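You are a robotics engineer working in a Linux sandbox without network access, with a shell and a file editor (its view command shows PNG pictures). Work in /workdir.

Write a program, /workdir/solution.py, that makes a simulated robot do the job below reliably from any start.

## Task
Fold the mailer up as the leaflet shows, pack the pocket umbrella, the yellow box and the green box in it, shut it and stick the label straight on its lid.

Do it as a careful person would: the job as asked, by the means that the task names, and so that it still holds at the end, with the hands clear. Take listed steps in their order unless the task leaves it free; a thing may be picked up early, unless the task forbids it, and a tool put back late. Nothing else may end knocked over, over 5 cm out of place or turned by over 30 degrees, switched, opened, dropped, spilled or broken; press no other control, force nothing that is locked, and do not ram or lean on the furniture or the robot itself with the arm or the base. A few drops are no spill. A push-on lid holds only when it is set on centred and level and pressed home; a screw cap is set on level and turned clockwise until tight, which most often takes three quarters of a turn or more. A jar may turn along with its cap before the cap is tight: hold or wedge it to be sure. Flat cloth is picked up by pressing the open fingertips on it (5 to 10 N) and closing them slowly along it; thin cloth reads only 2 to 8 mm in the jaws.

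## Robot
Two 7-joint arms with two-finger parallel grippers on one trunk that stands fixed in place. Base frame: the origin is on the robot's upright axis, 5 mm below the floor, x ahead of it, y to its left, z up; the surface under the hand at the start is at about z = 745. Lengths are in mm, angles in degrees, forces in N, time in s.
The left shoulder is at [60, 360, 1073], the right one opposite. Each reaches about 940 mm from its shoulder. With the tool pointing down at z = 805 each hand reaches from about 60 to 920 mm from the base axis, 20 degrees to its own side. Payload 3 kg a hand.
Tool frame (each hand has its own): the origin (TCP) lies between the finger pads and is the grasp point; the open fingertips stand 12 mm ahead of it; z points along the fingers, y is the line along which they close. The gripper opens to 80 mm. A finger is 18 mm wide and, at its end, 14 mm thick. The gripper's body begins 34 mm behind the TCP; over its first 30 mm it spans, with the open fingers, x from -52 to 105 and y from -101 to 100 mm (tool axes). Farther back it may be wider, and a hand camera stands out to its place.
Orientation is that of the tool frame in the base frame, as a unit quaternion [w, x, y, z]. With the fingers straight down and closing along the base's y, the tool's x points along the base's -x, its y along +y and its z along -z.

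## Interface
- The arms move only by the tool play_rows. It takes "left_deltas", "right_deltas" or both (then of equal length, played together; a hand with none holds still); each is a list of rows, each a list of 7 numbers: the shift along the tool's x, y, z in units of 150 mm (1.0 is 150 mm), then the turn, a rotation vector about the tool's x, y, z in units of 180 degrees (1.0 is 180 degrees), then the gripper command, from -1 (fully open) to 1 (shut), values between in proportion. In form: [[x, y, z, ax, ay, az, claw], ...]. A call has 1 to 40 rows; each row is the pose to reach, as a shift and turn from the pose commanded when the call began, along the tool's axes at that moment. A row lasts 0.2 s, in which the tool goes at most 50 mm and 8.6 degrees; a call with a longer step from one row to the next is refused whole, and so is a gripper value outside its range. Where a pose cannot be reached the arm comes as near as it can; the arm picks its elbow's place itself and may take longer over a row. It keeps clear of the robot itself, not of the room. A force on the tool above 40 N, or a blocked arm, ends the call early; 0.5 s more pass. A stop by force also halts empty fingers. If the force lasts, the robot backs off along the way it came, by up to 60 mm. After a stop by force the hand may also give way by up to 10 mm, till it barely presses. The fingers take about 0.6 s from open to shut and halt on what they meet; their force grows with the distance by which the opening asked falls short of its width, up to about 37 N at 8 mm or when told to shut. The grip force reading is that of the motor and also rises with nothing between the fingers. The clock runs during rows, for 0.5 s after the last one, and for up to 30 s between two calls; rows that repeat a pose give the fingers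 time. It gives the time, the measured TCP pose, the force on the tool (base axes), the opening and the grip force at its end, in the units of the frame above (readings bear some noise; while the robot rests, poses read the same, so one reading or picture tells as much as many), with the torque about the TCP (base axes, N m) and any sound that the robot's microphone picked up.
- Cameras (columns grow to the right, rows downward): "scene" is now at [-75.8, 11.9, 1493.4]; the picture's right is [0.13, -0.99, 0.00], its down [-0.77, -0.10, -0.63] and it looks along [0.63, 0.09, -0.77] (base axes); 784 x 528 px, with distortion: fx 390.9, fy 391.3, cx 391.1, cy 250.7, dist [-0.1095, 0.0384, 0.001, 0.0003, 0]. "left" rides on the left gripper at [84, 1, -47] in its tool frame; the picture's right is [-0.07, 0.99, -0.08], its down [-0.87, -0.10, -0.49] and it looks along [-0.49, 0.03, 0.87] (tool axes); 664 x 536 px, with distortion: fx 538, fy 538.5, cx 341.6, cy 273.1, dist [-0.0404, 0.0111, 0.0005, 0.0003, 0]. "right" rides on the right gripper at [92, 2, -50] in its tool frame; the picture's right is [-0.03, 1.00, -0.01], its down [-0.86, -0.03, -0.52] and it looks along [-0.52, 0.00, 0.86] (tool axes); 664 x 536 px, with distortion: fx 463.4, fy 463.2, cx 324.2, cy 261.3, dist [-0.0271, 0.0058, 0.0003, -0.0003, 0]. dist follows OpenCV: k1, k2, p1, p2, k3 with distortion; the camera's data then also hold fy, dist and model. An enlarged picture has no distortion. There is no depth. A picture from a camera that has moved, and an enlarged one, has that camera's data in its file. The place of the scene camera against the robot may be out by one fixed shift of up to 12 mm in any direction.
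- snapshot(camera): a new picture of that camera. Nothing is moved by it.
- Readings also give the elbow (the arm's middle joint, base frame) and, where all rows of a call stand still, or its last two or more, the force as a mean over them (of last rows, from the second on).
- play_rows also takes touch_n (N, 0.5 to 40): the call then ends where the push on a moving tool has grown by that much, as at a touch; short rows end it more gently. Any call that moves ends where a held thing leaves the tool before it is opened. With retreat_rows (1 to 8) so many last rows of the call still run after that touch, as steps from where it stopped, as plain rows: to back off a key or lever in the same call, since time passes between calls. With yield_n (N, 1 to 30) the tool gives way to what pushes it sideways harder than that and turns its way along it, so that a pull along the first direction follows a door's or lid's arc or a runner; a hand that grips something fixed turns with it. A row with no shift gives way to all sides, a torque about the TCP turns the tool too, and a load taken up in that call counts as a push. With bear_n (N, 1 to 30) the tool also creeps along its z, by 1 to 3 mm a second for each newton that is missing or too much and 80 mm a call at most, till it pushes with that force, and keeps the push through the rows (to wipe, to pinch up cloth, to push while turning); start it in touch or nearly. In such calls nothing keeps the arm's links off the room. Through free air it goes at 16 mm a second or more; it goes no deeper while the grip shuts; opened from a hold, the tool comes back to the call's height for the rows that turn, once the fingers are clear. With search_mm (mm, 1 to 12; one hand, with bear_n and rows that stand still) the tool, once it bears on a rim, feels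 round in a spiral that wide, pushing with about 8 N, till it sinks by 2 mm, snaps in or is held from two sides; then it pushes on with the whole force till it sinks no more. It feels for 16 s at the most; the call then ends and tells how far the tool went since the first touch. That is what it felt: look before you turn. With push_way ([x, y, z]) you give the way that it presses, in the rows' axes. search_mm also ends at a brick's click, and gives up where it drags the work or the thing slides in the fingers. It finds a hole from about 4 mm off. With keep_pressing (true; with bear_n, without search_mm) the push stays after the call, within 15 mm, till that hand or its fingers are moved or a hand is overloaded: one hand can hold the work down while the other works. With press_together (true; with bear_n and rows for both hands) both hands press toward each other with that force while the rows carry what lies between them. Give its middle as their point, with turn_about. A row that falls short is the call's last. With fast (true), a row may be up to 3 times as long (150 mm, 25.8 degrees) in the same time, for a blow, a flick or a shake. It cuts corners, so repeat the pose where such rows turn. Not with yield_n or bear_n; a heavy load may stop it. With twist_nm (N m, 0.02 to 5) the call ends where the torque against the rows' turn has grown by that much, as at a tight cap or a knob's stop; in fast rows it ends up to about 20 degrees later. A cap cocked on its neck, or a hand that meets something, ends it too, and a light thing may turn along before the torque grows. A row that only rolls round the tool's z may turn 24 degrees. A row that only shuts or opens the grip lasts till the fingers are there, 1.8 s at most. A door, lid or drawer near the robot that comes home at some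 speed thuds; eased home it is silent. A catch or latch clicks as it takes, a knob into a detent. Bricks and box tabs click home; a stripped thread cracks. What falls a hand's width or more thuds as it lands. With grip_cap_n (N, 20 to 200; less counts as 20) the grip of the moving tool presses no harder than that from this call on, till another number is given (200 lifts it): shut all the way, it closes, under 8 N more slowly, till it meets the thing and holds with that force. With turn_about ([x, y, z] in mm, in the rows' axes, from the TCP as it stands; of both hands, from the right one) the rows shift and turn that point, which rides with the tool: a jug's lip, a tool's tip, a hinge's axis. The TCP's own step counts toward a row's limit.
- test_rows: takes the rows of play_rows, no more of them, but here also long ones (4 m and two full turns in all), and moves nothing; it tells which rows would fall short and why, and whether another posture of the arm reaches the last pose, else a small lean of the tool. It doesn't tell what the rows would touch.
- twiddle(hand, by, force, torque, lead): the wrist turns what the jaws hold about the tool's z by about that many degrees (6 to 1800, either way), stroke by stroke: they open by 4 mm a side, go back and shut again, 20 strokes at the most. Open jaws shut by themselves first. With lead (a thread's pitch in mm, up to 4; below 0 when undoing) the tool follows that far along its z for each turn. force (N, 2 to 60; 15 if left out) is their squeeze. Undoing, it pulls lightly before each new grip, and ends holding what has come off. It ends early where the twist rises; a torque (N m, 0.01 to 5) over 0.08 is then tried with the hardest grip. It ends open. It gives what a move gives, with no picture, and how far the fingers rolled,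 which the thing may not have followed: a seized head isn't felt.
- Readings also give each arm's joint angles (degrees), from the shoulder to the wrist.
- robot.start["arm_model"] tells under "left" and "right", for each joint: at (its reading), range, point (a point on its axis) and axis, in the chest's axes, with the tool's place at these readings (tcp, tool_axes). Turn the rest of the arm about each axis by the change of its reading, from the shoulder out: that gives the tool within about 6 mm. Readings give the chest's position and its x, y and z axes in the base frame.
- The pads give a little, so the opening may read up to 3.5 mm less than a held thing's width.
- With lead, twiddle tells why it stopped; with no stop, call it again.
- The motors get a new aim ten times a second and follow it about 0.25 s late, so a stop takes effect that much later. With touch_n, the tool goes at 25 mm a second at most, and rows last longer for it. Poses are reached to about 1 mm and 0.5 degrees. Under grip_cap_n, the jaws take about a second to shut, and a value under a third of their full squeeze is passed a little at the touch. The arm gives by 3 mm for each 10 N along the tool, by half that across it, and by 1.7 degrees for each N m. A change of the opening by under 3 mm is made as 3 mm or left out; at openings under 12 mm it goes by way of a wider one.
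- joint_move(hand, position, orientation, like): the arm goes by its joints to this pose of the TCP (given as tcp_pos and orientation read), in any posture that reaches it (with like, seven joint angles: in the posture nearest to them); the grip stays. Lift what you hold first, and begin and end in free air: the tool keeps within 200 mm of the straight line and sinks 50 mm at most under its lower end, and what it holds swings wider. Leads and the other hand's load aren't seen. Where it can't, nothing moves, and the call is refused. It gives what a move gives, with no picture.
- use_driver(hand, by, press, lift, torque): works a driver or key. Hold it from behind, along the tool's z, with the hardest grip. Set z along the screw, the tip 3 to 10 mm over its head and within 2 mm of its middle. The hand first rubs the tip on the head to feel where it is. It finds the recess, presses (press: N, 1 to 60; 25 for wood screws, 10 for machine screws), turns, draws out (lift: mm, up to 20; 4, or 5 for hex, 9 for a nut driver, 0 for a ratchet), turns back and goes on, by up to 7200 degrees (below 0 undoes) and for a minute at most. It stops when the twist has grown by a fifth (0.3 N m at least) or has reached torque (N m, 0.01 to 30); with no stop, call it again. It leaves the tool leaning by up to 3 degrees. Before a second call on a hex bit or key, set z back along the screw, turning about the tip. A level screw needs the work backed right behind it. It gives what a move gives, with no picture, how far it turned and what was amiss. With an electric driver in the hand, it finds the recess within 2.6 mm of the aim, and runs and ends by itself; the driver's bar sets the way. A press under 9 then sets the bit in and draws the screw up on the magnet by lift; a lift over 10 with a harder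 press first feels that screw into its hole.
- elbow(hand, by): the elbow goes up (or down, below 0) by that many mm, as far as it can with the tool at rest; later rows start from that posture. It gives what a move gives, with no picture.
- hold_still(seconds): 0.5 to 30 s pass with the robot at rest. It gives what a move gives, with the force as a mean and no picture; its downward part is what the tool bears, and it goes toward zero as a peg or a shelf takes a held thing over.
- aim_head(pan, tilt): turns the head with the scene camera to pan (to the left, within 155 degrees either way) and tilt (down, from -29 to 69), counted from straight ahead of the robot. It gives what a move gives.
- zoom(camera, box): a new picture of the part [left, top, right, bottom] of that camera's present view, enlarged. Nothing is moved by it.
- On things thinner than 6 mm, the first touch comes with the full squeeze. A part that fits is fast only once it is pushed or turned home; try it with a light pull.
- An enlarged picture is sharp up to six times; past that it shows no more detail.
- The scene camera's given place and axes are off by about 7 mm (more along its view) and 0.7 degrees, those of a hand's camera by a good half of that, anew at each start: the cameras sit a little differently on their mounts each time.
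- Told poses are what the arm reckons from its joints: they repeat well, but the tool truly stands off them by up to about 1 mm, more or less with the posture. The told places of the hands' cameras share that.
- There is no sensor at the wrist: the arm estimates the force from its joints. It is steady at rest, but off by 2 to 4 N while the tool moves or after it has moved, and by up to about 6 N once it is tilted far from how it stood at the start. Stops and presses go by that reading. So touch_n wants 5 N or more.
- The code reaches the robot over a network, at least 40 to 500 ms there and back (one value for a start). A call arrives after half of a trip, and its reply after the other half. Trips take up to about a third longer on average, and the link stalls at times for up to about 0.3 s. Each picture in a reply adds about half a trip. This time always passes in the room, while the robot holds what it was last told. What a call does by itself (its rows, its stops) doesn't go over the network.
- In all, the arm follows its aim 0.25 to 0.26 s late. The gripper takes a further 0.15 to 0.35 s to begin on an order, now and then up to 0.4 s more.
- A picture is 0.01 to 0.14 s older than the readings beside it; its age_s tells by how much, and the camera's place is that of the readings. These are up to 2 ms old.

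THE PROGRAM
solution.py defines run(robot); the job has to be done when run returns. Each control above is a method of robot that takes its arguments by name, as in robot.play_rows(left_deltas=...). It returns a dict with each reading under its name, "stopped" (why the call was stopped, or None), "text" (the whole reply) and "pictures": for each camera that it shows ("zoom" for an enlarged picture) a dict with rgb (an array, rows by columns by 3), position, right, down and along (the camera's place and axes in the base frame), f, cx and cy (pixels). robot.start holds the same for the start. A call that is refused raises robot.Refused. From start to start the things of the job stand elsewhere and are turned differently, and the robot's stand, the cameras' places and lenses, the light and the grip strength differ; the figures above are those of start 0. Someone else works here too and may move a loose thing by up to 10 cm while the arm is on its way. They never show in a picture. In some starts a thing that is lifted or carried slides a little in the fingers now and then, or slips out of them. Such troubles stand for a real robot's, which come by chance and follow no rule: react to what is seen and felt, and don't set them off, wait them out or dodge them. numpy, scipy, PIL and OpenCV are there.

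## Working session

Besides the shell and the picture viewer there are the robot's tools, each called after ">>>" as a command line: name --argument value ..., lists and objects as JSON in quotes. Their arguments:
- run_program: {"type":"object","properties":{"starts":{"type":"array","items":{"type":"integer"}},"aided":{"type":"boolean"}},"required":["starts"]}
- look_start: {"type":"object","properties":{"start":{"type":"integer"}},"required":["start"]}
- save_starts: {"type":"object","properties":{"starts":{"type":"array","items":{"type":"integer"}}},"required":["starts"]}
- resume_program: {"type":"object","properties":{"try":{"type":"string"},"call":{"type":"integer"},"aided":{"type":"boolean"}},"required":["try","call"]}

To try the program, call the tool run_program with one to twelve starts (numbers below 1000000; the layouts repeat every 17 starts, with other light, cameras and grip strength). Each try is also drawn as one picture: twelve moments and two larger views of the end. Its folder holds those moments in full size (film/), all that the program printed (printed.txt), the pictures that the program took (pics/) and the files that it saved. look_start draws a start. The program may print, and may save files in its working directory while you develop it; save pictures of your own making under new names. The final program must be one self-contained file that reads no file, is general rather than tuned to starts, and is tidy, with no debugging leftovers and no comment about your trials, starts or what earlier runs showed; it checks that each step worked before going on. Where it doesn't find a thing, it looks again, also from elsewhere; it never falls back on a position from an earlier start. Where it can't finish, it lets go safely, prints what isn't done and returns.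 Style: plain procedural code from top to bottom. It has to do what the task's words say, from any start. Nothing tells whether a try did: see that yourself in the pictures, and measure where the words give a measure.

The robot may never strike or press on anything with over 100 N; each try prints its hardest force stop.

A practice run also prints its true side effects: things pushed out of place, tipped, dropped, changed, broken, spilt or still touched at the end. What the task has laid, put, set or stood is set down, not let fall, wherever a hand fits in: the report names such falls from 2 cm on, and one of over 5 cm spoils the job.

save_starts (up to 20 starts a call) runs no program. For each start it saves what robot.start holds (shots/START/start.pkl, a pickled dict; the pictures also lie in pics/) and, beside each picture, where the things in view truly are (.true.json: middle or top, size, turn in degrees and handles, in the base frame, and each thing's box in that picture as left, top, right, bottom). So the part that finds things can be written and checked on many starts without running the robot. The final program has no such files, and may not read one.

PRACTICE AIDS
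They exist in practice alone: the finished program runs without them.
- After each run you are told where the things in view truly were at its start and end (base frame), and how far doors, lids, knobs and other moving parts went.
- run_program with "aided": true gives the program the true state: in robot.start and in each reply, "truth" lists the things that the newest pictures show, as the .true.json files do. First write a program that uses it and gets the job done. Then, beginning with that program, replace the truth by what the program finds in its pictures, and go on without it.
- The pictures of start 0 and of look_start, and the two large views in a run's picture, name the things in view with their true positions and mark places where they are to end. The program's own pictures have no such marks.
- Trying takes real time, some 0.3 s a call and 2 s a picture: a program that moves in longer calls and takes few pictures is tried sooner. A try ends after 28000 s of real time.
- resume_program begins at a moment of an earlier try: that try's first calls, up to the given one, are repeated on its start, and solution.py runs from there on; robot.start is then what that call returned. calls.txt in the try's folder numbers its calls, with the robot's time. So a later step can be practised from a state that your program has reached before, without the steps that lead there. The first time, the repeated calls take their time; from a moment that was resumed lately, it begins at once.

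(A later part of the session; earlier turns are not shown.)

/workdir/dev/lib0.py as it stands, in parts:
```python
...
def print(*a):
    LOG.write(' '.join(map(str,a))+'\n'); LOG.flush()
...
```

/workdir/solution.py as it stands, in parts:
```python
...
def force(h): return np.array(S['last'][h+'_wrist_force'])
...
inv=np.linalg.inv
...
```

View /workdir/start0/pics/000_scene.png

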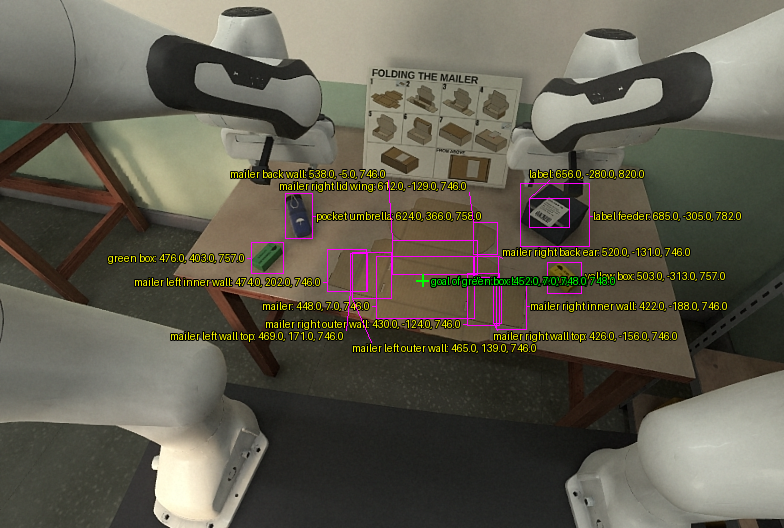

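```bash
cd /workdir; cat dev/lg dev/mont.py; ls runs/002_start0 runs/002_start0/pics pics; cat dev/e11.py
```

```text
#!/bin/bash
d=$(ls -dt /workdir/runs/* | head -1); [ -n "$1" ] && d=$(ls -d /workdir/runs/$1*); echo $d; cut -c1-260 $d/log.txt
#!/usr/bin/env python3
import sys,glob,os
from PIL import Image,ImageDraw
import numpy as np
# usage: mont.py [-r run] [-c cols] [-w width] names...
a=sys.argv[1:]; run=sorted(glob.glob('/workdir/runs/*'),key=os.path.getmtime)[-1]; cols=3; w=520
while a and a[0][0]=='-':
    if a[0]=='-r': run=sorted(glob.glob('/workdir/runs/'+a[1]+'*'))[0]
    if a[0]=='-c': cols=int(a[1])
    if a[0]=='-w': w=int(a[1])
    a=a[2:]
fs=[f for n in a for f in sorted(glob.glob(n if n.startswith('/') else f'{run}/{n}.png'))]
ims=[Image.open(f).convert('RGB') for f in fs]; ims=[i.resize((w,int(i.height*w/i.width)),Image.LANCZOS) for i in ims]
h=max(i.height for i in ims); cols=min(cols,len(ims)); W=Image.new('RGB',(w*cols,h*((len(ims)+cols-1)//cols)))
for k,(i,f) in enumerate(zip(ims,fs)):
    x=np.asarray(i).astype(float); x=255*np.clip(x/np.percentile(x,99.5),0,1)**0.8; i=Image.fromarray(x.astype('uint8'))
    ImageDraw.Draw(i).text((4,4),os.path.basename(f)[:-4],fill=(255,255,0)); W.paste(i,(w*(k%cols),h*(k//cols)))
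W.save('/workdir/pics/v.png'); print(run,len(fs))
pics:
m0.png
m1.png
m2.png
v.png

runs/002_start0:
calls.txt
film
film.png
pics
printed.txt
solution.py
z0.png
z1.png
z2.png
z3.png
z4.png
z5.png
z6.png
z7.png
z8.png

runs/002_start0/pics:
000_left.json
000_left.png
000_right.json
000_right.png
000_scene.json
000_scene.png
001_zoom.json
001_zoom.png
002_zoom.json
002_zoom.png
003_zoom.json
003_zoom.png
004_zoom.json
004_zoom.png
005_zoom.json
005_zoom.png
006_zoom.json
006_zoom.png
007_zoom.json
007_zoom.png
008_zoom.json
008_zoom.png
010_zoom.json
010_zoom.png
def run(robot):
    init(robot)
    M=mailer_true(); zt=M[2,3]; U=-30
    RL=axes([0,0,-1],[-1,0,0]); RH=rot(X,-45)@axes([0,0,-1],[0,-1,0])
    def at(r,a,t=3.8): return M@tip(rot(X,t)@RL,[U,-61.6-r*cos(a),.8+r*sin(a)],-30)
    go(left=(up(at(70,0),40),60),right=M@tip(RH,[U+100,55,100],0,-8),quiet=True)
    T=touch('left',at(66,0)); w0=T[2,3]-at(66,0)[2,3]; print('touch',w0,S['last']['left_wrist_force'])
    M=up(M,w0-.3)
    go(right=M@tip(RH,[U,55,6],0,-8),step=15); go(right=M@tip(RH,[U,55,0],0,-8),step=2); bear('right',24)
    for d in (3,4,5,6):
        go(left=[at(66,0)],step=5,quiet=True); go(left=at(58.7-d,0),step=3)
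        for aa in ((3,7,12),(18,25),(32,40)):
            go(left=[at(58.7-d-min(a,15)*.1,a,3.8+a*.2) for a in aa]); see('a',M[:3,3],200)
        if ang('front wall')>30: break
        go(left=[up(at(75,0),40)],quiet=True)
    else: return
    for a,r,d in [(55,55,2),(70,57,8),(90,58,12)]:
        go(left=up(at(r,a,a/3),-d),step=4); see('b%03d'%a,M[:3,3],200)
```

```bash
cd /workdir; python3 -c "
from PIL import Image
import glob
for f in sorted(glob.glob('runs/002_start0/z*.png')): print(f, Image.open(f).size)"; dev/mont.py -r 002 -c 3 -w 520 'z*'
```

```text
runs/002_start0/z0.png (784, 527)
runs/002_start0/z1.png (784, 527)
runs/002_start0/z2.png (784, 527)
runs/002_start0/z3.png (784, 527)
runs/002_start0/z4.png (784, 527)
runs/002_start0/z5.png (784, 527)
runs/002_start0/z6.png (784, 527)
runs/002_start0/z7.png (784, 527)
runs/002_start0/z8.png (784, 527)
/workdir/runs/002_start0 9
```

View /workdir/pics/v.png

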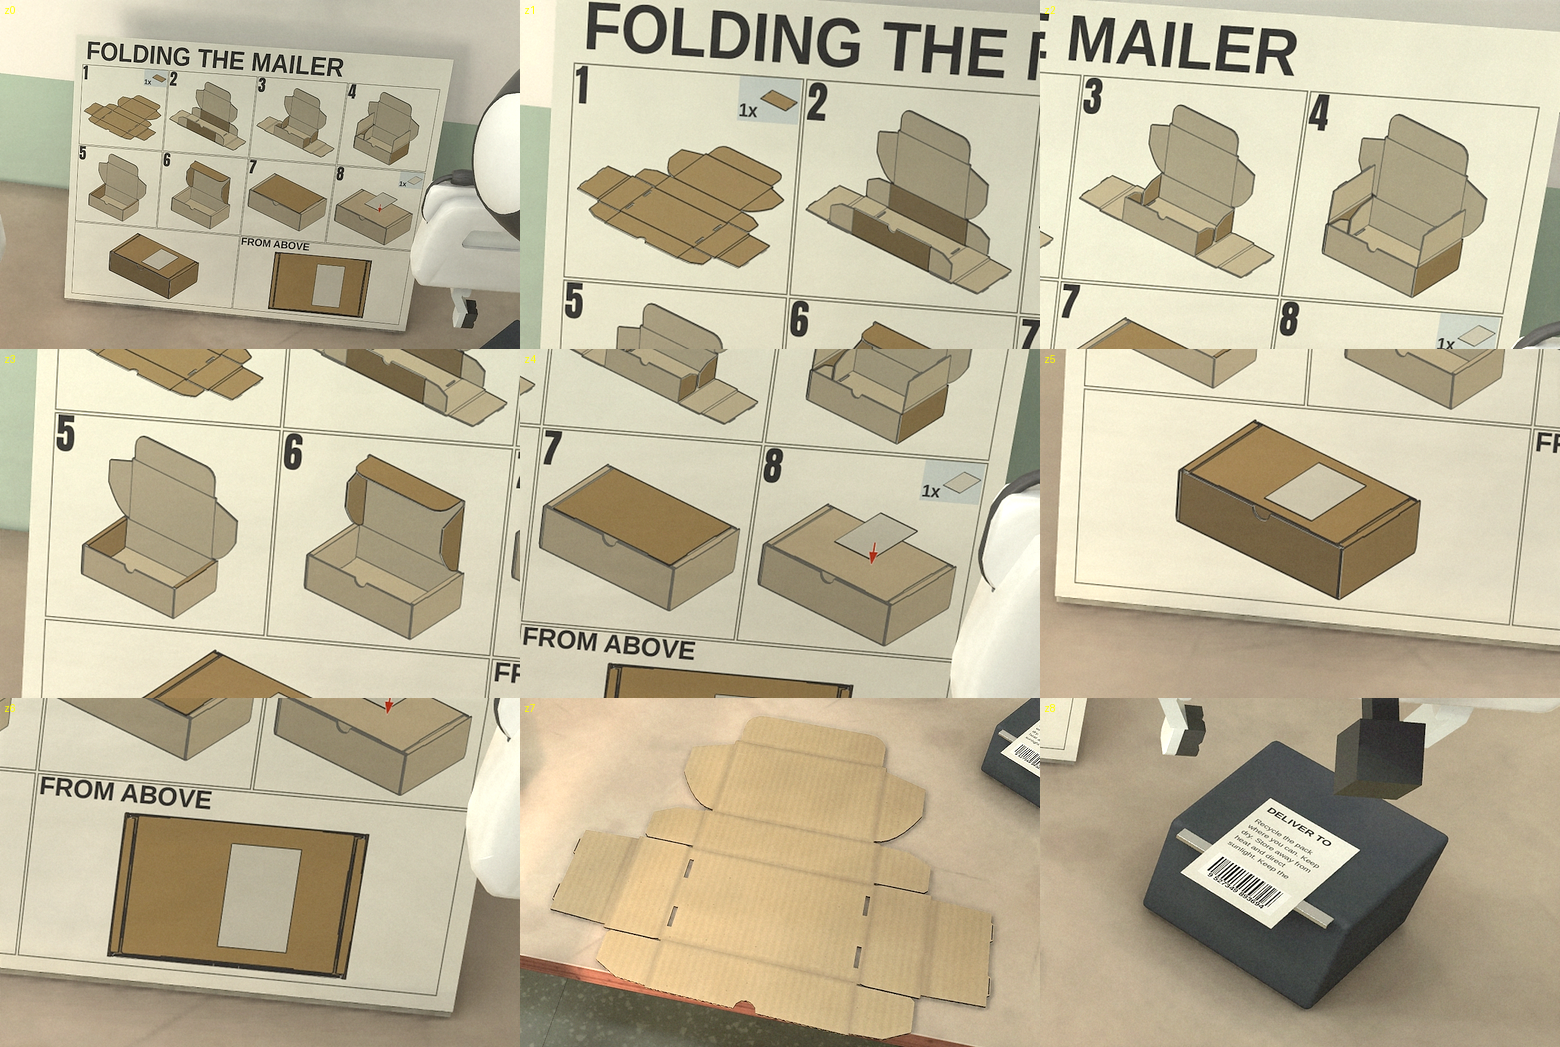

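```bash
cd /workdir; dev/lg 029 | cut -c1-200 | head -50; sed -n '/^def run/,$p' runs/029_start14/solution.py; head -30 runs/029_start14/calls.txt | cut -c1-150
```

```text
/workdir/runs/029_start14
  bear right 1 [-1.6 -0.7 11.5] [-1.2 -1.4 -6.2]
  t 17.0 l [309.4, -18.0, 754.8] err [0.7 0.3] F [0.1, 0.3, -1.4] g 40.0  
  t 18.7 l [308.8, -17.5, 780.3] err [0.5 0.2] F [0.7, -1.4, -2.9] g 40.0  
  pic None {'lid': 3.4, 'back wall': 2.5} [([411.0, -68.0, 758.0], -90.0, 6)]
  pic b {'lid': 3.4, 'back wall': 2.5} [([411.0, -68.0, 758.0], -90.0, 6)]
  t 21.4 l [301.5, -17.2, 776.4] err [1.  0.2] F [0.7, -1.1, -2.4] g 20.2  
  pic b2 {'lid': 3.2, 'back wall': 3.3} [([411.0, -68.0, 758.0], -90.0, 7)]
  t 23.9 l [311.3, -17.9, 790.6] err [3.4 0.2] F [-6.5, 0.5, 1.7] g 2.5  
  pic c {'front wall': 47.1} [([411.0, -68.0, 748.0], -90.0, 0)]
  t 31.0 l [386.6, -17.8, 792.8] err [5.6 0.5] F [5.8, 2.0, 9.3] g 2.5  
  pic d {'front wall': 129.1} [([411.0, -68.0, 748.0], -91.0, 0)]
  t 34.4 l [334.3, -18.6, 804.0] err [4.6 0.5] F [-1.0, 1.9, 11.6] g 2.5  
  t 36.1 l [334.1, -18.3, 803.7] err [4.3 0.7] F [0.5, -0.5, -0.5] g 20.5  
  pic e {'front wall': 67.6} [([412.0, -68.0, 748.0], -90.0, 0)]
def run(robot):
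    init(robot)
    M=pose([410,-68,747],rot(Z,-90)); U=-50
    RC=axes([0,0,-1],[0,-1,0])
    def wall(a,r): return M@about([0,-61.6,1.5],-X,a)@pose([U,-61.6-r,1.5],axes(Y,-X))
    R=rot(-X,50)@axes(Y,-X)
    def E(h,g,d=18): return M@tip(R,[U,-120.3,h],-g/2,0,12-d),g
    H=lambda w:M@tip(RC,[-20,200,w],0)
    go(left=[(M@pose([0,-50,60])@inv(M)@E(0,40)[0],40),M@pose([0,-20,0])@inv(M)@E(0,40)[0]],right=[(H(60),80),H(20)],quiet=True)
    go(right=H(-2),step=4,quiet=True); bear('right',14)
    go(left=E(0,40),step=8); go(left=E(25,40),step=5); see('b',M[:3,3])
    go(left=E(28,20),step=5); see('b2',M[:3,3])
    go(left=[(E(32,10)[0],0),wall(50,53),wall(50,53)],step=6); see('c',M[:3,3])
    go(right=[H(100),M@tip(RC,[200,200,200],0)],quiet=True)
    go(left=[wall(a,53) for a in range(58,131,8)]); see('d',M[:3,3])
    go(left=[wall(a,53) for a in range(122,69,-8)]); jaws('left',20); see('e',M[:3,3])
1 2.1 s play_rows
2 3.4 s play_rows
3 4.6 s play_rows
4 6.3 s play_rows
5 7.3 s play_rows
6 8.8 s play_rows
7 12.7 s play_rows
8 14.7 s play_rows
9 15.6 s play_rows
10 17.0 s play_rows
11 18.7 s play_rows
12 19.0 s snapshot
13 19.4 s zoom
14 21.4 s play_rows
15 21.6 s zoom
16 23.9 s play_rows
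17 24.2 s zoom
18 27.3 s play_rows
19 31.0 s play_rows
20 31.2 s zoom
21 34.4 s play_rows
22 36.1 s play_rows
23 36.4 s zoom
```

```bash
cd /workdir; grep -h -o "\['.*" runs/*/log.txt | cut -c1-260 | sort | uniq -c | sort -rn | head -12; grep -h RESYNC runs/*/log.txt | cut -c1-150| head -5; python3 - <<'E'
import pickle
s=pickle.load(open('/workdir/shots/0/start.pkl','rb'))
print(s.keys()); print(s['arm_model']['left'])
E
```

```text
      6 ['stops so far: 2, the hardest at 40 N']
      6 ['stops so far: 1, the hardest at 40 N']
  RESYNC right (np.float64(6.774215821775889), np.float64(0.22908558653507008)) head pan, tilt: [2.8, 48.3]
  RESYNC right (np.float64(7.5604232685743105), np.float64(0.2541405613674018)) head pan, tilt: [2.8, 48.3]
  RESYNC right (np.float64(6.664082832618361), np.float64(0.1963534837948023)) stops so far: 3, the hardest at 52 N
  RESYNC right (np.float64(6.356886030125108), np.float64(0.2541405613674018)) head pan, tilt: [2.8, 48.3]
  RESYNC right (np.float64(6.0373835392494515), np.float64(0.12327714493603532)) head pan, tilt: [2.8, 48.3]
dict_keys(['stopped', 'text', 'time_s', 'left_tcp_pos', 'left_orientation', 'left_wrist_force', 'left_wrist_torque', 'left_grip_width', 'left_finger_force', 'left_joint angles', 'left_elbow', 'right_tcp_pos', 'right_orientation', 'right_wrist_force', 'right_wrist_torque', 'right_grip_width', 'right_finger_force', 'right_joint angles', 'right_elbow', 'chest position', 'chest axes', 'head pan, tilt', 'pictures', 'arm_model'])
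{'at': [4.08, -19.65, 5.43, 145.1, 2.2, 54.43, 7.93], 'range': [[-164.0, 164.0], [-99.0, 99.0], [-164.0, 164.0], [6.0, 174.0], [-164.0, 164.0], [-33.0, 179.0], [-209.0, 119.0]], 'point': [[60.0, 360.0, 0.0], [60.0, 360.0, 0.0], [-46.0, 367.6, 297.6], [30.6, 354.3, 325.2], [387.2, 301.6, 169.3], [387.2, 301.6, 169.3], [474.5, 289.5, 62.4]], 'axis': [[0.0, 0.0, -1.0], [0.0711, 0.9975, 0.0], [0.3354, -0.0239, -0.9418], [0.1597, 0.9867, 0.0318], [-0.8063, 0.1118, 0.5808], [0.1377, 0.9905, 0.0005], [-0.0012, -0.0004, 1.0]], 'slides': [False, False, False, False, False, False, False], 'tcp': [474.6, 289.6, -37.6], 'tool_axes': [[-1.0, -0.0002, -0.0012], [-0.0002, 1.0, 0.0004], [0.0012, 0.0004, -1.0]]}
```

```bash
mkdir -p /workdir/src; cd /workdir; cat > src/10_core.py <<'E'
import cv2
import numpy as np
from numpy.linalg import inv, norm
from scipy.optimize import least_squares
from scipy.spatial.transform import Rotation

X, Y, Z = np.eye(3)
HANDS = ("left", "right")
SIDE = {"left": -1, "right": 1}
OTHER = {"left": "right", "right": "left"}

state = {}


class Trouble(Exception):
    """A step did not work."""


# ---------------------------------------------------------------- poses

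def sin(degrees):
    return np.sin(np.radians(degrees))


def cos(degrees):
    return np.cos(np.radians(degrees))


def wrap(degrees, period=360):
    return (degrees + period / 2) % period - period / 2


def unit(vector):
    return np.asarray(vector, float) / norm(vector)


def heading(vector):
    return np.degrees(np.arctan2(vector[1], vector[0]))


def rot(axis, degrees):
    return Rotation.from_rotvec(unit(axis) * np.radians(degrees)).as_matrix()


def axes(z, x):
    """The rotation with this z axis and the x axis nearest to x."""
    z = unit(z)
    x = unit(x - z * np.dot(x, z))
    return np.column_stack([x, np.cross(z, x), z])


def pose(position, rotation=np.eye(3)):
    result = np.eye(4)
    result[:3, :3], result[:3, 3] = rotation, position
    return result


def about(point, axis, degrees):
    """The motion that turns about a line."""
    turn = rot(axis, degrees)
    return pose(point - turn @ point, turn)


def carry(frame, points):
    return np.asarray(points, float) @ frame[:3, :3].T + frame[:3, 3]


def up(frame, height):
    return pose([0, 0, height]) @ frame


def back(frame, distance):
    """A tool pose drawn back along its fingers."""
    return frame @ pose([0, 0, -distance])


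def tip(rotation, place, y=0, x=0, z=12):
    """The tool pose that puts the tool's point (x, y, z) at a place."""
    return pose(place - rotation @ [x, y, z], rotation)


def between(first, second, part):
    turn = Rotation.from_matrix(first[:3, :3].T @ second[:3, :3]).as_rotvec()
    return pose(first[:3, 3] * (1 - part) + second[:3, 3] * part,
                first[:3, :3] @ Rotation.from_rotvec(turn * part).as_matrix())


def gap(first, second):
    """Distance and angle between two poses."""
    turn = Rotation.from_matrix(first[:3, :3].T @ second[:3, :3])
    return np.array([norm(first[:3, 3] - second[:3, 3]), np.degrees(turn.magnitude())])


# ---------------------------------------------------------------- moving the arms

def reading(hand, name):
    return np.array(state["readings"][f"{hand}_{name}"], float)


def measured(hand):
    w, x, y, z = reading(hand, "orientation")
    return pose(reading(hand, "tcp_pos"), Rotation.from_quat([x, y, z, w]).as_matrix())


def aim(hand):
    """The pose that the hand was last told."""
    return state["aim"][hand]


def begin(robot):
    state.update(robot=robot, readings=robot.hold_still(seconds=0.5))
    state["aim"] = {hand: measured(hand) for hand in HANDS}
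    state["opening"] = {hand: float(reading(hand, "grip_width")) for hand in HANDS}


def spread_rows(paths, step, turn):
    """Cuts the hands' waypoints into rows of (pose, opening) that keep in step."""
    rows = {hand: [(aim(hand), state["opening"][hand])] for hand in paths}
    for index in range(max(map(len, paths.values()))):
        legs = {}
        for hand, path in paths.items():
            goal = path[min(index, len(path) - 1)]
            legs[hand] = rows[hand][-1] + (goal if isinstance(goal, tuple) else (goal, rows[hand][-1][1]))
        count = int(max(max(gap(leg[0], leg[2]) / [step, turn]) for leg in legs.values()) * 0.999) + 1
        for hand, (start, was, goal, opening) in legs.items():
            rows[hand] += [(between(start, goal, part), was + (opening - was) * part)
                           for part in np.arange(1, count + 1) / count]
    return {hand: found[1:] + found[-1:] for hand, found in rows.items()}


def go(paths, step=30, turn=6, **options):
    """Moves hands through waypoints: poses or (pose, opening). Returns why it stopped, or None."""
    paths = {hand: path if isinstance(path, list) else [path] for hand, path in paths.items()}
    rows = spread_rows(paths, step, turn)
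    for first in range(0, len(next(iter(rows.values()))), 40):
        deltas = {}
        for hand in rows:
            part = [(inv(aim(hand)) @ goal, opening) for goal, opening in rows[hand][first:first + 40]]
            deltas[hand + "_deltas"] = [
                np.r_[move[:3, 3] / 150, Rotation.from_matrix(move[:3, :3]).as_rotvec() / np.pi,
                      np.clip(1 - opening / 40, -1, 1)].tolist() for move, opening in part]
        state["readings"] = state["robot"].play_rows(**deltas, **options)
        for hand in rows:
            state["aim"][hand], state["opening"][hand] = rows[hand][first:first + 40][-1]
        stopped = state["readings"]["stopped"]
        if stopped:
            state["aim"] = {hand: measured(hand) for hand in HANDS}
            return stopped
        for hand in rows:
            slack = [5 + 0.5 * norm(reading(hand, "wrist_force")), 4 + 2 * norm(reading(hand, "wrist_torque"))]
            if any(gap(aim(hand), measured(hand)) > slack):
                state["readings"] = state["robot"].hold_still(seconds=0.5)
            if any(gap(aim(hand), measured(hand)) > slack):
                state["aim"][hand] = measured(hand)
                return "out of reach"
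    return None


def jaws(hand, opening, **options):
    wider = opening > state["opening"][hand]
    go({hand: (aim(hand), opening)}, **options)
    if wider:
        state["aim"][hand] = measured(hand)
    return float(reading(hand, "grip_width"))


def swing(hand, goal, like):
    """Takes the arm to a pose by its joints, in the posture nearest to the given one."""
    x, y, z, w = Rotation.from_matrix(goal[:3, :3]).as_quat().tolist()
    state["readings"] = state["robot"].joint_move(
        hand=hand, position=goal[:3, 3].tolist(), orientation=[w, x, y, z], like=[float(angle) for angle in like])
    state["aim"][hand] = measured(hand)


def bear(hand, force):
    """Presses straight down with this force."""
    for attempt in range(4):
        error = reading(hand, "wrist_force") - [0, 0, force]
        if attempt and max(abs(error)) < 3:
            break
        go({hand: pose(np.clip(error * [0.25, 0.25, 0.3], -6, 6)) @ aim(hand)}, step=2)
E
cat > dev/dbg.py <<'E'

# ======== debug
import pickle, sys
from PIL import Image
LOG=open('log.txt','w')
def log(*a): LOG.write(' '.join(map(str,a))+'\n'); LOG.flush()
np.set_printoptions(precision=1,suppress=True,linewidth=200)
TRUTH={}; DBG={'n':0,'verbose':True,'k':0}
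class Spy:
    def __init__(s,r): s.r=r; s.start=r.start; s.Refused=r.Refused
    def __getattr__(s,n):
        def f(**k):
            DBG['n']+=1; r=getattr(s.r,n)(**k); note(r); return r
        return f
def note(r):
    for t in r.get('truth') or []: TRUTH[t['name']]=t
_begin=begin
def begin(robot):
    _begin(Spy(robot)); note(robot.start)
    for h in HANDS:
        if reading(h,'finger_force')>8: state['opening'][h]=0
_go=go
def go(paths,*a,**k):
    goal={h:(p[-1] if isinstance(p,list) else p) for h,p in paths.items()}; goal={h:(g[0] if isinstance(g,tuple) else g) for h,g in goal.items()}
    s=_go(paths,*a,**k); r=state['readings']; f=sys._getframe(1)
    extra=[l[:150] for l in r['text'].split('\n') if not l.startswith(('time_s','left','right','chest','head','stop'))]
    if (DBG['verbose'] and f.f_code.co_name not in('bear',)) or extra or (s and 'touch_n' not in k):
        log(f" #{DBG['n']} {f.f_code.co_name}",*[f"{h[0]} e{gap(measured(h),goal[h])} F{np.round(reading(h,'wrist_force')).astype(int)} g{r[h+'_grip_width']}"+(str(reading(h,'joint angles').astype(int)) if s else '') for h in paths],(s or '')[:80],extra or '')
    return s
def _proj(c,P):
    P=np.asarray(P,float)-c['position']; z=P@c['along']; x=P@c['right']/z; y=P@c['down']/z
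    if c.get('dist') is not None:
        k1,k2,p1,p2,k3=c['dist']; r2=x*x+y*y; g=1+r2*(k1+r2*(k2+r2*k3)); x,y=x*g,y*g
    return np.array([c['cx']+c['f']*x,c['cy']+c['f']*y])
SHORT={'front wall':'f','back wall':'b','lid':'lid','tuck flap':'flap','front ear':'fe','back ear':'be','outer wall':'H1','wall top':'H2','inner wall':'H3','lid wing':'w'}
def short(n):
    n=n[7:]
    for s in('left ','right '):
        if n.startswith(s): return SHORT.get(n[len(s):],n)+s[0].upper()
    return SHORT.get(n,n)
def see(name,M=None,half=230,cam='scene'):
    R=state['robot']
    if cam=='scene':
        if 'scene' not in DBG: DBG['scene']=R.snapshot(camera='scene')['pictures']['scene']
        c=DBG['scene']; P=M[:3,3]+[0,0,60]; p=_proj(c,P); w=half*c['f']/((P-c['position'])@c['along'])
        r=R.zoom(camera='scene',box=[int(b) for b in(max(0,p[0]-w),max(0,p[1]-w*.67),min(783,p[0]+w),min(527,p[1]+w*.67))])
    else: r=R.snapshot(camera=cam)
    c=list(r['pictures'].values())[0]; DBG['k']+=1; name='%02d%s'%(DBG['k'],name); T=r.get('truth') or []
    log(f"#{DBG['n']} pic",name,' '.join(f"{short(t['name'])}={t['now']:.0f}" for t in sorted(T,key=lambda t:t['name']) if 'now' in t and abs(t['now'])>1.5),[(t['centre'],t['yaw'],t['tilt']) for t in T if t['name']=='mailer'])
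    Image.fromarray(c['rgb']).save(name+'.png'); pickle.dump((c,state['readings'],T),open(name+'.pkl','wb'))
def true_box():
    t=TRUTH['mailer']; return pose([*t['centre'][:2],t['foot_top_z'][0]],rot(Z,t['yaw']))
def ang(n): return TRUTH['mailer '+n]['now']
# ======== experiment
E
cat > dev/mk <<'E'
#!/bin/bash
cd /workdir; cat src/*.py dev/dbg.py dev/$1.py > solution.py; python3 -m py_compile solution.py
E
chmod +x dev/mk
cat > dev/e13.py <<'E'
def run(robot):
    begin(robot)
    M=pose([411,-68,747],rot(Z,-90)); U=-50
    def wall(M,a,f,r=46): return M@about([0,61.6,1.5],-X,a)@about([0,-61.6,1.5],-X,f)@pose([U,-61.6-r,1.5],axes(Y,-X))
    go({'left':[wall(M,0,f,55) for f in (60,70,80,90,80,70,60,50)]})
    jaws('left',14); go({'left':wall(M,0,50)}); jaws('left',0)
    go({'right':[up(aim('right'),100),M@tip(axes(-Z,-Y),[300,100,250])]})
    M2=pose([450,-50,747],rot(Z,-35))
    go({'left':[wall(between(M,M2,s),0,60) for s in np.linspace(0,1,8)]}); M=M2; see('a',M)
    go({'left':[wall(M,a,f) for a,f in ((10,68),(20,80),(35,95),(45,98),(55,98))]}); see('b',M)
    go({'left':[wall(M,a,155-a) for a in (65,75,90)]}); see('c',M)
    go({'left':[wall(M,a,155-a) for a in (100,110,120)]}); see('d',M)
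    go({'left':[wall(M,a,160-a) for a in (130,138)]}); see('e',M)
    for k in range(3): go({'left':[wall(M,a,min(80,160-a)) for a in (125,110,95,80,95,110,125,138)]})
    see('f',M)
    go({'left':[wall(M,a,min(50,160-a)) for a in range(130,-1,-10)]}); see('g',M)
    go({'left':[wall(M,0,f) for f in range(60,91,10)]}); see('h',M)
E
dev/mk e13
```

```text
(no output)
```

>>> resume_program --try "029_start14" --call 17 --aided true

```text
start 14: the program ran to its end; ended at 79 s after 27 calls; force stops 0; side effects: um box front is still touched; picture: runs/031_start14/film.png
truly, at the start (base frame, mm): mailer middle [429.0, -67.0, 748.0], turned -90.0 degrees; pocket umbrella middle [711.0, 260.0, 760.0], turned 83.0 degrees; mailer inside top [433.0, -67.0, 750.0], turned -90.0 degrees; yellow box middle [376.0, -401.0, 758.0], turned 104.0 degrees; green box middle [483.0, 343.0, 759.0], turned 50.0 degrees; label middle [503.0, -400.0, 822.0], turned -118.0 degrees; mailer right back ear middle [519.0, -194.0, 748.0], turned to 0.0 degrees (shut 90.0, open 0.0); label feeder middle [537.0, -418.0, 784.0], turned -118.0 degrees; mailer right inner wall middle [430.0, -264.0, 748.0], turned to 0.0 degrees (shut 90.0, open 0.0); mailer right wall top middle [430.0, -232.0, 748.0], turned to 0.0 degrees (shut 90.0, open 0.0); mailer right lid wing middle [610.0, -180.0, 748.0], turned to 0.0 degrees (shut 90.0, open 0.0); mailer right outer wall middle [430.0, -200.0, 748.0], turned to 0.0 degrees (shut 90.0, open 0.0); mailer back wall middle [520.0, -67.0, 748.0], turned to -0.0 degrees (shut 90.0, open 0.0); mailer right front ear middle [340.0, -195.0, 748.0], turned to -0.0 degrees (shut 90.0, open 0.0); mailer lid middle [609.0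, -66.0, 748.0], turned to -0.0 degrees (shut 90.0, open 0.0); mailer left back ear middle [518.0, 60.0, 748.0], turned to 0.0 degrees (shut 90.0, open 0.0)
truly, at the end (base frame, mm): mailer middle [454.0, -49.0, 749.0], turned -35.0 degrees; pocket umbrella middle [777.0, 392.0, 760.0], turned 114.0 degrees; yellow box middle [376.0, -401.0, 758.0], turned 104.0 degrees; green box middle [483.0, 343.0, 759.0], turned 50.0 degrees; label middle [504.0, -401.0, 822.0], turned -118.0 degrees; mailer front wall middle [419.0, -100.0, 779.0], turned to 89.2 degrees (shut 90.0, open 0.0); mailer left front ear middle [315.0, -28.0, 779.0], turned to 0.0 degrees (shut 90.0, open 0.0); mailer left outer wall middle [345.0, 26.0, 751.0], turned to 0.3 degrees (shut 90.0, open 0.0); mailer left wall top middle [318.0, 44.0, 751.0], turned to 0.0 degrees (shut 90.0, open 0.0); mailer left inner wall middle [292.0, 62.0, 751.0], turned to 0.0 degrees (shut 90.0, open 0.0); mailer back wall middle [506.0, 25.0, 751.0], turned to 4.3 degrees (shut 90.0, open 0.0); mailer left back ear middle [400.0, 96.0, 752.0], turned to 0.2 degrees (shut 90.0, open 0.0); mailer right front ear middle [524.0, -173.0, 777.0], turned to -1.3 degrees (shut 90.0, open 0.0); mailer right outer wall middle [563.0, -125.0, 749.0], turned to 0.7 degrees (shut 90.0, open 0.0); label feeder middle [537.0, -419.0, 784.0], turned -118.0 degrees; mailer right wall top middle [590.0, -143.0, 749.0], turned to 1.3 degrees (shut 90.0, open 0.0)
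truly, parts that move: mailer right back ear turns from 90 (shut) to 0 (open) degrees: 0 at the start, 0 to 0.5 on the way, 0.5 at the end; mailer right inner wall turns from 90 (shut) to 0 (open) degrees: 0 at the start, 0 to 0 on the way, 0 at the end; mailer right wall top turns from 90 (shut) to 0 (open) degrees: 0 at the start, 0 to 1.3 on the way, 1.3 at the end; mailer right lid wing turns from 90 (shut) to 0 (open) degrees: 0 at the start, 0 to 0 on the way, 0 at the end; mailer right outer wall turns from 90 (shut) to 0 (open) degrees: 0 at the start, 0 to 1.6 on the way, 0.7 at the end; mailer back wall turns from 90 (shut) to 0 (open) degrees: -0 at the start, -0.1 to 18.4 on the way, 4.3 at the end; mailer right front ear turns from 90 (shut) to 0 (open) degrees: -0 at the start, -1.8 to -0 on the way, -1.3 at the end; mailer lid turns from 90 (shut) to 0 (open) degrees: -0 at the start, -0 to 12.9 on the way, 11.5 at the end
```

```bash
cd /workdir; dev/lg; dev/mont.py -c 4 -w 390 '[0-9]*'
```

```text
/workdir/runs/031_start14
 #2 run l e[1.7 0.5] F[-9  1  9] g2.5  
 #3 jaws l e[1.7 0.4] F[ 1  0 -3] g13.4  
 #4 run l e[5.4 0.5] F[ 0 -1 -1] g13.4  
 #5 jaws l e[5.9 0.4] F[ 2  0 -1] g2.8  
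 #7 run r e[6.4 0.4] F[ 1  0 -2] g79.6[  1 -11  -3 142   0  49   0] out of reach 
 #8 run l e[5.2 0.5] F[ 0  1 -3] g2.8  
#10 pic 01a  [([452.0, -53.0, 749.0], -35.0, 1)]
 #11 run l e[5.7 0.6] F[ 2 -1 -2] g2.8  
#12 pic 02b b=8 f=126 lid=7 [([484.0, -7.0, 821.0], -35.0, 26)]
 #13 run l e[6.1 0.3] F[ 2 -3 -2] g2.8  
#14 pic 03c b=8 f=125 [([523.0, 49.0, 840.0], -35.0, 29)]
 #15 run l e[5.7 0.3] F[ 2 -2 -3] g2.8  
#16 pic 04d b=8 f=128 lid=7 [([559.0, 101.0, 826.0], -35.0, 26)]
 #17 run l e[5.4 0.8] F[ 2 -2 -1] g2.8  
#18 pic 05e b=17 f=128 lid=13 feR=-2 H1R=2 [([575.0, 124.0, 797.0], -35.0, 31)]
 #19 run l e[5.3 0.6] F[ 2 -2 -1] g2.8  
 #20 run l e[5.5 0.6] F[ 1  0 -1] g2.8  
 #21 run l e[5.6 0.6] F[ 0 -2  0] g2.8  
#22 pic 06f b=18 f=128 lid=12 [([575.0, 124.0, 796.0], -35.0, 31)]
 #23 run l e[5.7 0.2] F[ 2 -1 -3] g2.8  
#24 pic 07g b=5 f=50 [([452.0, -53.0, 749.0], -35.0, 0)]
 #26 run l e[5.7 0.5] F[0 0 0] g2.8[ 18  32  32 126 -36  29  44] out of reach 
#27 pic 08h b=4 f=89 [([454.0, -49.0, 749.0], -35.0, 1)]
/workdir/runs/031_start14 8
```

View /workdir/pics/v.png

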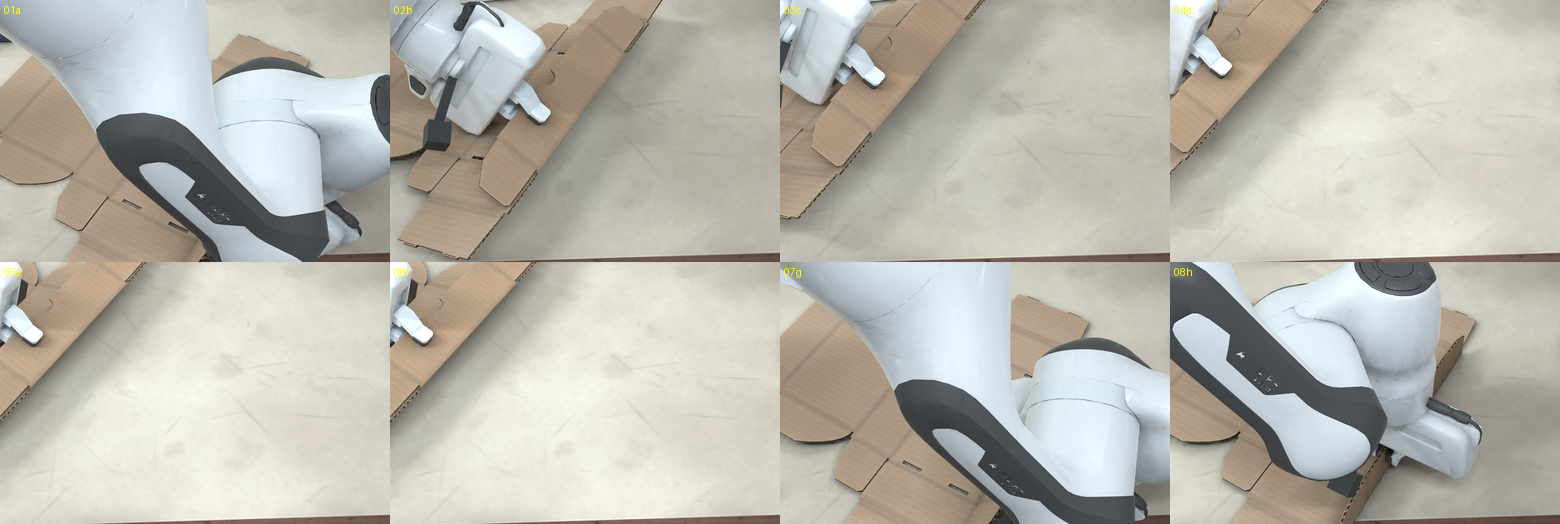

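```bash
cd /workdir; ls runs/031_start14/film; python3 - <<'E'
import pickle,glob
for f in sorted(glob.glob('/workdir/runs/031_start14/*.pkl')):
    c,r,T=pickle.load(open(f,'rb')); print(f[-7:-4],r['time_s'],r['left_wrist_force'],r['left_wrist_torque'],{t['name'][7:]:(t['now'],t['centre'][2]) for t in T if 'now' in t and t['name'][7:] in('lid','back wall','front wall','tuck flap')})
print([t for t in T if t['name']=='mailer back wall'])
E
```

```text
00_7s.png
01_13s.png
02_19s.png
03_24s.png
04_30s.png
05_39s.png
06_44s.png
07_49s.png
08_56s.png
09_64s.png
10_74s.png
11_79s.png
01a 44.1 [-0.5, 1.0, -2.7] [-0.03, -0.31, -0.21] {'back wall': (0.9, 748.0)}
02b 49.4 [1.9, -1.4, -1.8] [-0.01, -0.07, -0.2] {'front wall': (126.2, 861.0), 'back wall': (8.1, 786.0), 'lid': (7.2, 767.0)}
03c 51.7 [1.6, -2.7, -1.9] [-0.02, 0.06, -0.18] {'front wall': (125.0, 882.0), 'back wall': (8.0, 799.0)}
04d 53.9 [1.7, -1.5, -2.7] [-0.09, 0.07, -0.21] {'front wall': (127.8, 866.0), 'back wall': (8.1, 789.0), 'lid': (7.1, 769.0)}
05e 55.9 [2.3, -2.1, -1.2] [0.12, -0.07, -0.31] {'front wall': (127.9, 839.0), 'back wall': (16.9, 758.0), 'lid': (12.8, 750.0)}
06f 67.7 [-0.5, -1.6, -0.5] [0.07, -0.33, -0.02] {'front wall': (127.6, 839.0), 'back wall': (18.3, 758.0), 'lid': (11.5, 750.0)}
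07g 74.3 [1.7, -1.4, -2.8] [0.04, -0.11, -0.09] {'front wall': (50.1, 771.0), 'back wall': (4.8, 751.0)}
08h 78.7 [-0.2, -0.2, 0.0] [-0.11, -0.33, -0.08] {'front wall': (89.2, 779.0), 'back wall': (4.3, 751.0)}
[{'name': 'mailer back wall', 'centre': [506.0, 25.0, 751.0], 'moves': 'turns', 'axis': [0.82, -0.57, -0.01], 'pivot': [489.0, 1.0, 749.0], 'now': 4.3, 'shut_open': [90.0, 0.0]}]
```

View /workdir/runs/031_start14/film.png

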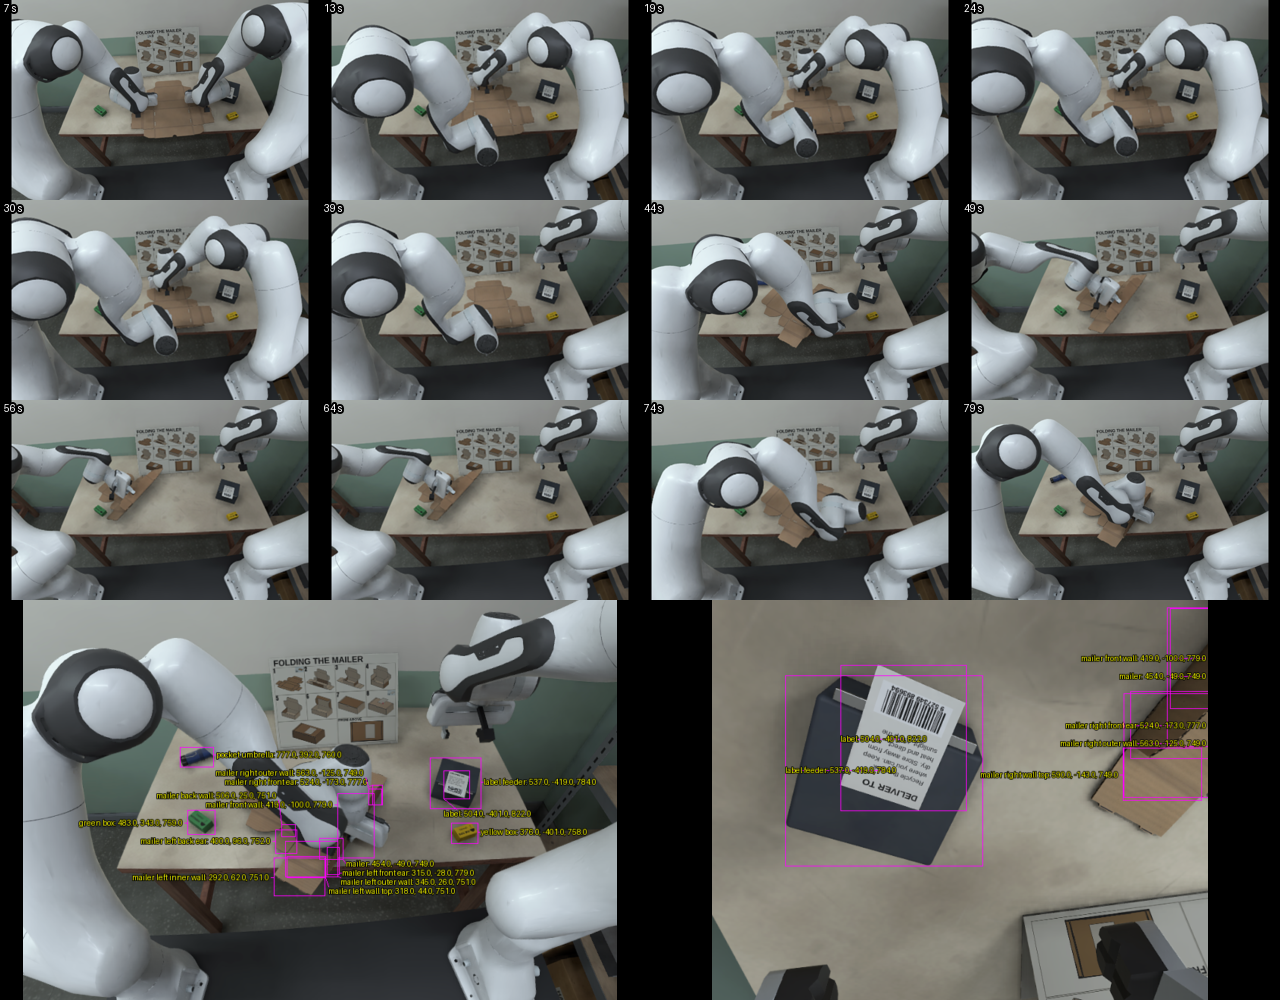

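```bash
cd /workdir
cat > dev/e14.py <<'E'
def sync(h): state['aim'][h]=measured(h)
def run(robot):
    begin(robot)
    M=pose([410,-68,747],rot(Z,-90)); U=-60
    def wall(M,a,f=0,r=46): return M@about([0,61.6,1.5],-X,a)@about([0,-61.6,1.5],-X,f)@pose([U,-61.6-r,1.5],axes(Y,-X))
    R=rot(-X,50)@axes(Y,-X)
    def E(a,g,d=18): return M@tip(R,carry(about([0,61.6,1.5],-X,a),[U,-120.3,0]),-g/2,0,12-d),g
    RH=rot(-X,40)@axes(-Z,-Y)
    H=lambda w,v=100:M@tip(RH,[0,v,w],0,-8)
    go({'left':[(M@pose([0,-50,60])@inv(M)@E(0,40)[0],40),M@pose([0,-20,0])@inv(M)@E(0,40)[0]],'right':[(H(80),80),H(20)]})
    sync('left'); sync('right')
    go({'right':H(-2)},step=4); bear('right',14)
    go({'left':E(0,40)},step=8); go({'left':[E(a,40) for a in range(5,46,5)]},step=12); see('a',M)
    go({'left':(wall(M,50),10)},step=6); jaws('left',0)
    go({'left':[wall(M,a) for a in range(55,86,5)]}); see('b',M)
    go({'left':[wall(M,a) for a in range(80,39,-5)]})
    go({'right':[back(aim('right'),60),M@tip(axes(-Z,-Y),[300,100,250])]}); see('c',M)
    M2=pose([430,-60,747],rot(Z,-55))
    go({'left':[wall(between(M,M2,s),40) for s in np.linspace(0,1,8)]}); M=M2
    go({'left':[wall(M,a) for a in range(45,101,5)]}); see('d',M,300)
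    go({'left':[wall(M,a) for a in range(105,141,5)]}); see('e',M,300)
    for k in range(3): go({'left':[wall(M,a) for a in [*range(135,79,-5),*range(85,141,5)]]})
    see('f',M,300)
    go({'left':[wall(M,a) for a in range(135,44,-5)]}); see('g',M)
    go({'left':[wall(M,a,45-a) for a in range(40,-1,-5)]}); see('h',M)
    go({'left':[wall(M,0,f) for f in range(50,91,5)]}); see('i',M)
E
dev/mk e14
```

```text
(no output)
```

>>> resume_program --try "029_start14" --call 6 --aided true

```text
start 14: the program ran to its end; ended at 79 s after 32 calls; force stops 0; side effects: um box front is still touched; picture: runs/032_start14/film.png
truly, at the start (base frame, mm): mailer middle [429.0, -67.0, 748.0], turned -90.0 degrees; pocket umbrella middle [711.0, 260.0, 760.0], turned 83.0 degrees; mailer inside top [433.0, -67.0, 750.0], turned -90.0 degrees; yellow box middle [376.0, -401.0, 758.0], turned 104.0 degrees; green box middle [483.0, 343.0, 759.0], turned 50.0 degrees; label middle [503.0, -400.0, 822.0], turned -118.0 degrees; mailer right back ear middle [519.0, -194.0, 748.0], turned to 0.0 degrees (shut 90.0, open 0.0); label feeder middle [537.0, -418.0, 784.0], turned -118.0 degrees; mailer right inner wall middle [430.0, -264.0, 748.0], turned to 0.0 degrees (shut 90.0, open 0.0); mailer right wall top middle [430.0, -232.0, 748.0], turned to 0.0 degrees (shut 90.0, open 0.0); mailer right lid wing middle [610.0, -180.0, 748.0], turned to 0.0 degrees (shut 90.0, open 0.0); mailer right outer wall middle [430.0, -200.0, 748.0], turned to 0.0 degrees (shut 90.0, open 0.0); mailer back wall middle [520.0, -67.0, 748.0], turned to -0.0 degrees (shut 90.0, open 0.0); mailer right front ear middle [340.0, -195.0, 748.0], turned to -0.0 degrees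 (shut 90.0, open 0.0); mailer lid middle [609.0, -66.0, 748.0], turned to -0.0 degrees (shut 90.0, open 0.0); mailer left back ear middle [518.0, 60.0, 748.0], turned to 0.0 degrees (shut 90.0, open 0.0)
truly, at the end (base frame, mm): mailer middle [431.0, -59.0, 749.0], turned -55.0 degrees; yellow box middle [376.0, -401.0, 758.0], turned 104.0 degrees; green box middle [483.0, 343.0, 759.0], turned 50.0 degrees; label middle [504.0, -401.0, 822.0], turned -118.0 degrees; mailer front wall middle [380.0, -95.0, 778.0], turned to 88.5 degrees (shut 90.0, open 0.0); mailer left front ear middle [306.0, 9.0, 776.0], turned to 0.0 degrees (shut 90.0, open 0.0); mailer left outer wall middle [354.0, 49.0, 748.0], turned to 0.6 degrees (shut 90.0, open 0.0); mailer left wall top middle [336.0, 76.0, 748.0], turned to 0.0 degrees (shut 90.0, open 0.0); mailer back wall middle [490.0, -17.0, 776.0], turned to 66.1 degrees (shut 90.0, open 0.0); mailer left back ear middle [417.0, 87.0, 774.0], turned to 0.6 degrees (shut 90.0, open 0.0); mailer left inner wall middle [318.0, 102.0, 749.0], turned to 0.0 degrees (shut 90.0, open 0.0); mailer right front ear middle [453.0, -199.0, 777.0], turned to 0.0 degrees (shut 90.0, open 0.0); mailer lid middle [520.0, 4.0, 857.0], turned to 0.1 degrees (shut 90.0, open 0.0); mailer right outer wall middle [507.0, -168.0, 749.0], turned to -0.7 degrees (shut 90.0, open 0.0); mailer right back ear middle [564.0, -121.0, 775.0], turned to -1.4 degrees (shut 90.0, open 0.0); label feeder middle [537.0, -419.0, 784.0], turned -118.0 degrees
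truly, parts that move: mailer right back ear turns from 90 (shut) to 0 (open) degrees: 0 at the start, -1.4 to 0 on the way, -1.4 at the end; mailer right inner wall turns from 90 (shut) to 0 (open) degrees: 0 at the start, 0 to 0 on the way, 0 at the end; mailer right wall top turns from 90 (shut) to 0 (open) degrees: 0 at the start, 0 to 0 on the way, 0 at the end; mailer right lid wing turns from 90 (shut) to 0 (open) degrees: 0 at the start, 0 to 0.1 on the way, 0.1 at the end; mailer right outer wall turns from 90 (shut) to 0 (open) degrees: 0 at the start, -0.8 to 0.4 on the way, -0.7 at the end; mailer back wall turns from 90 (shut) to 0 (open) degrees: -0 at the start, -0.1 to 137.3 on the way, 66.1 at the end; mailer right front ear turns from 90 (shut) to 0 (open) degrees: -0 at the start, -0 to -0 on the way, 0 at the end; mailer lid turns from 90 (shut) to 0 (open) degrees: -0 at the start, -0 to 5.1 on the way, 0.1 at the end
```

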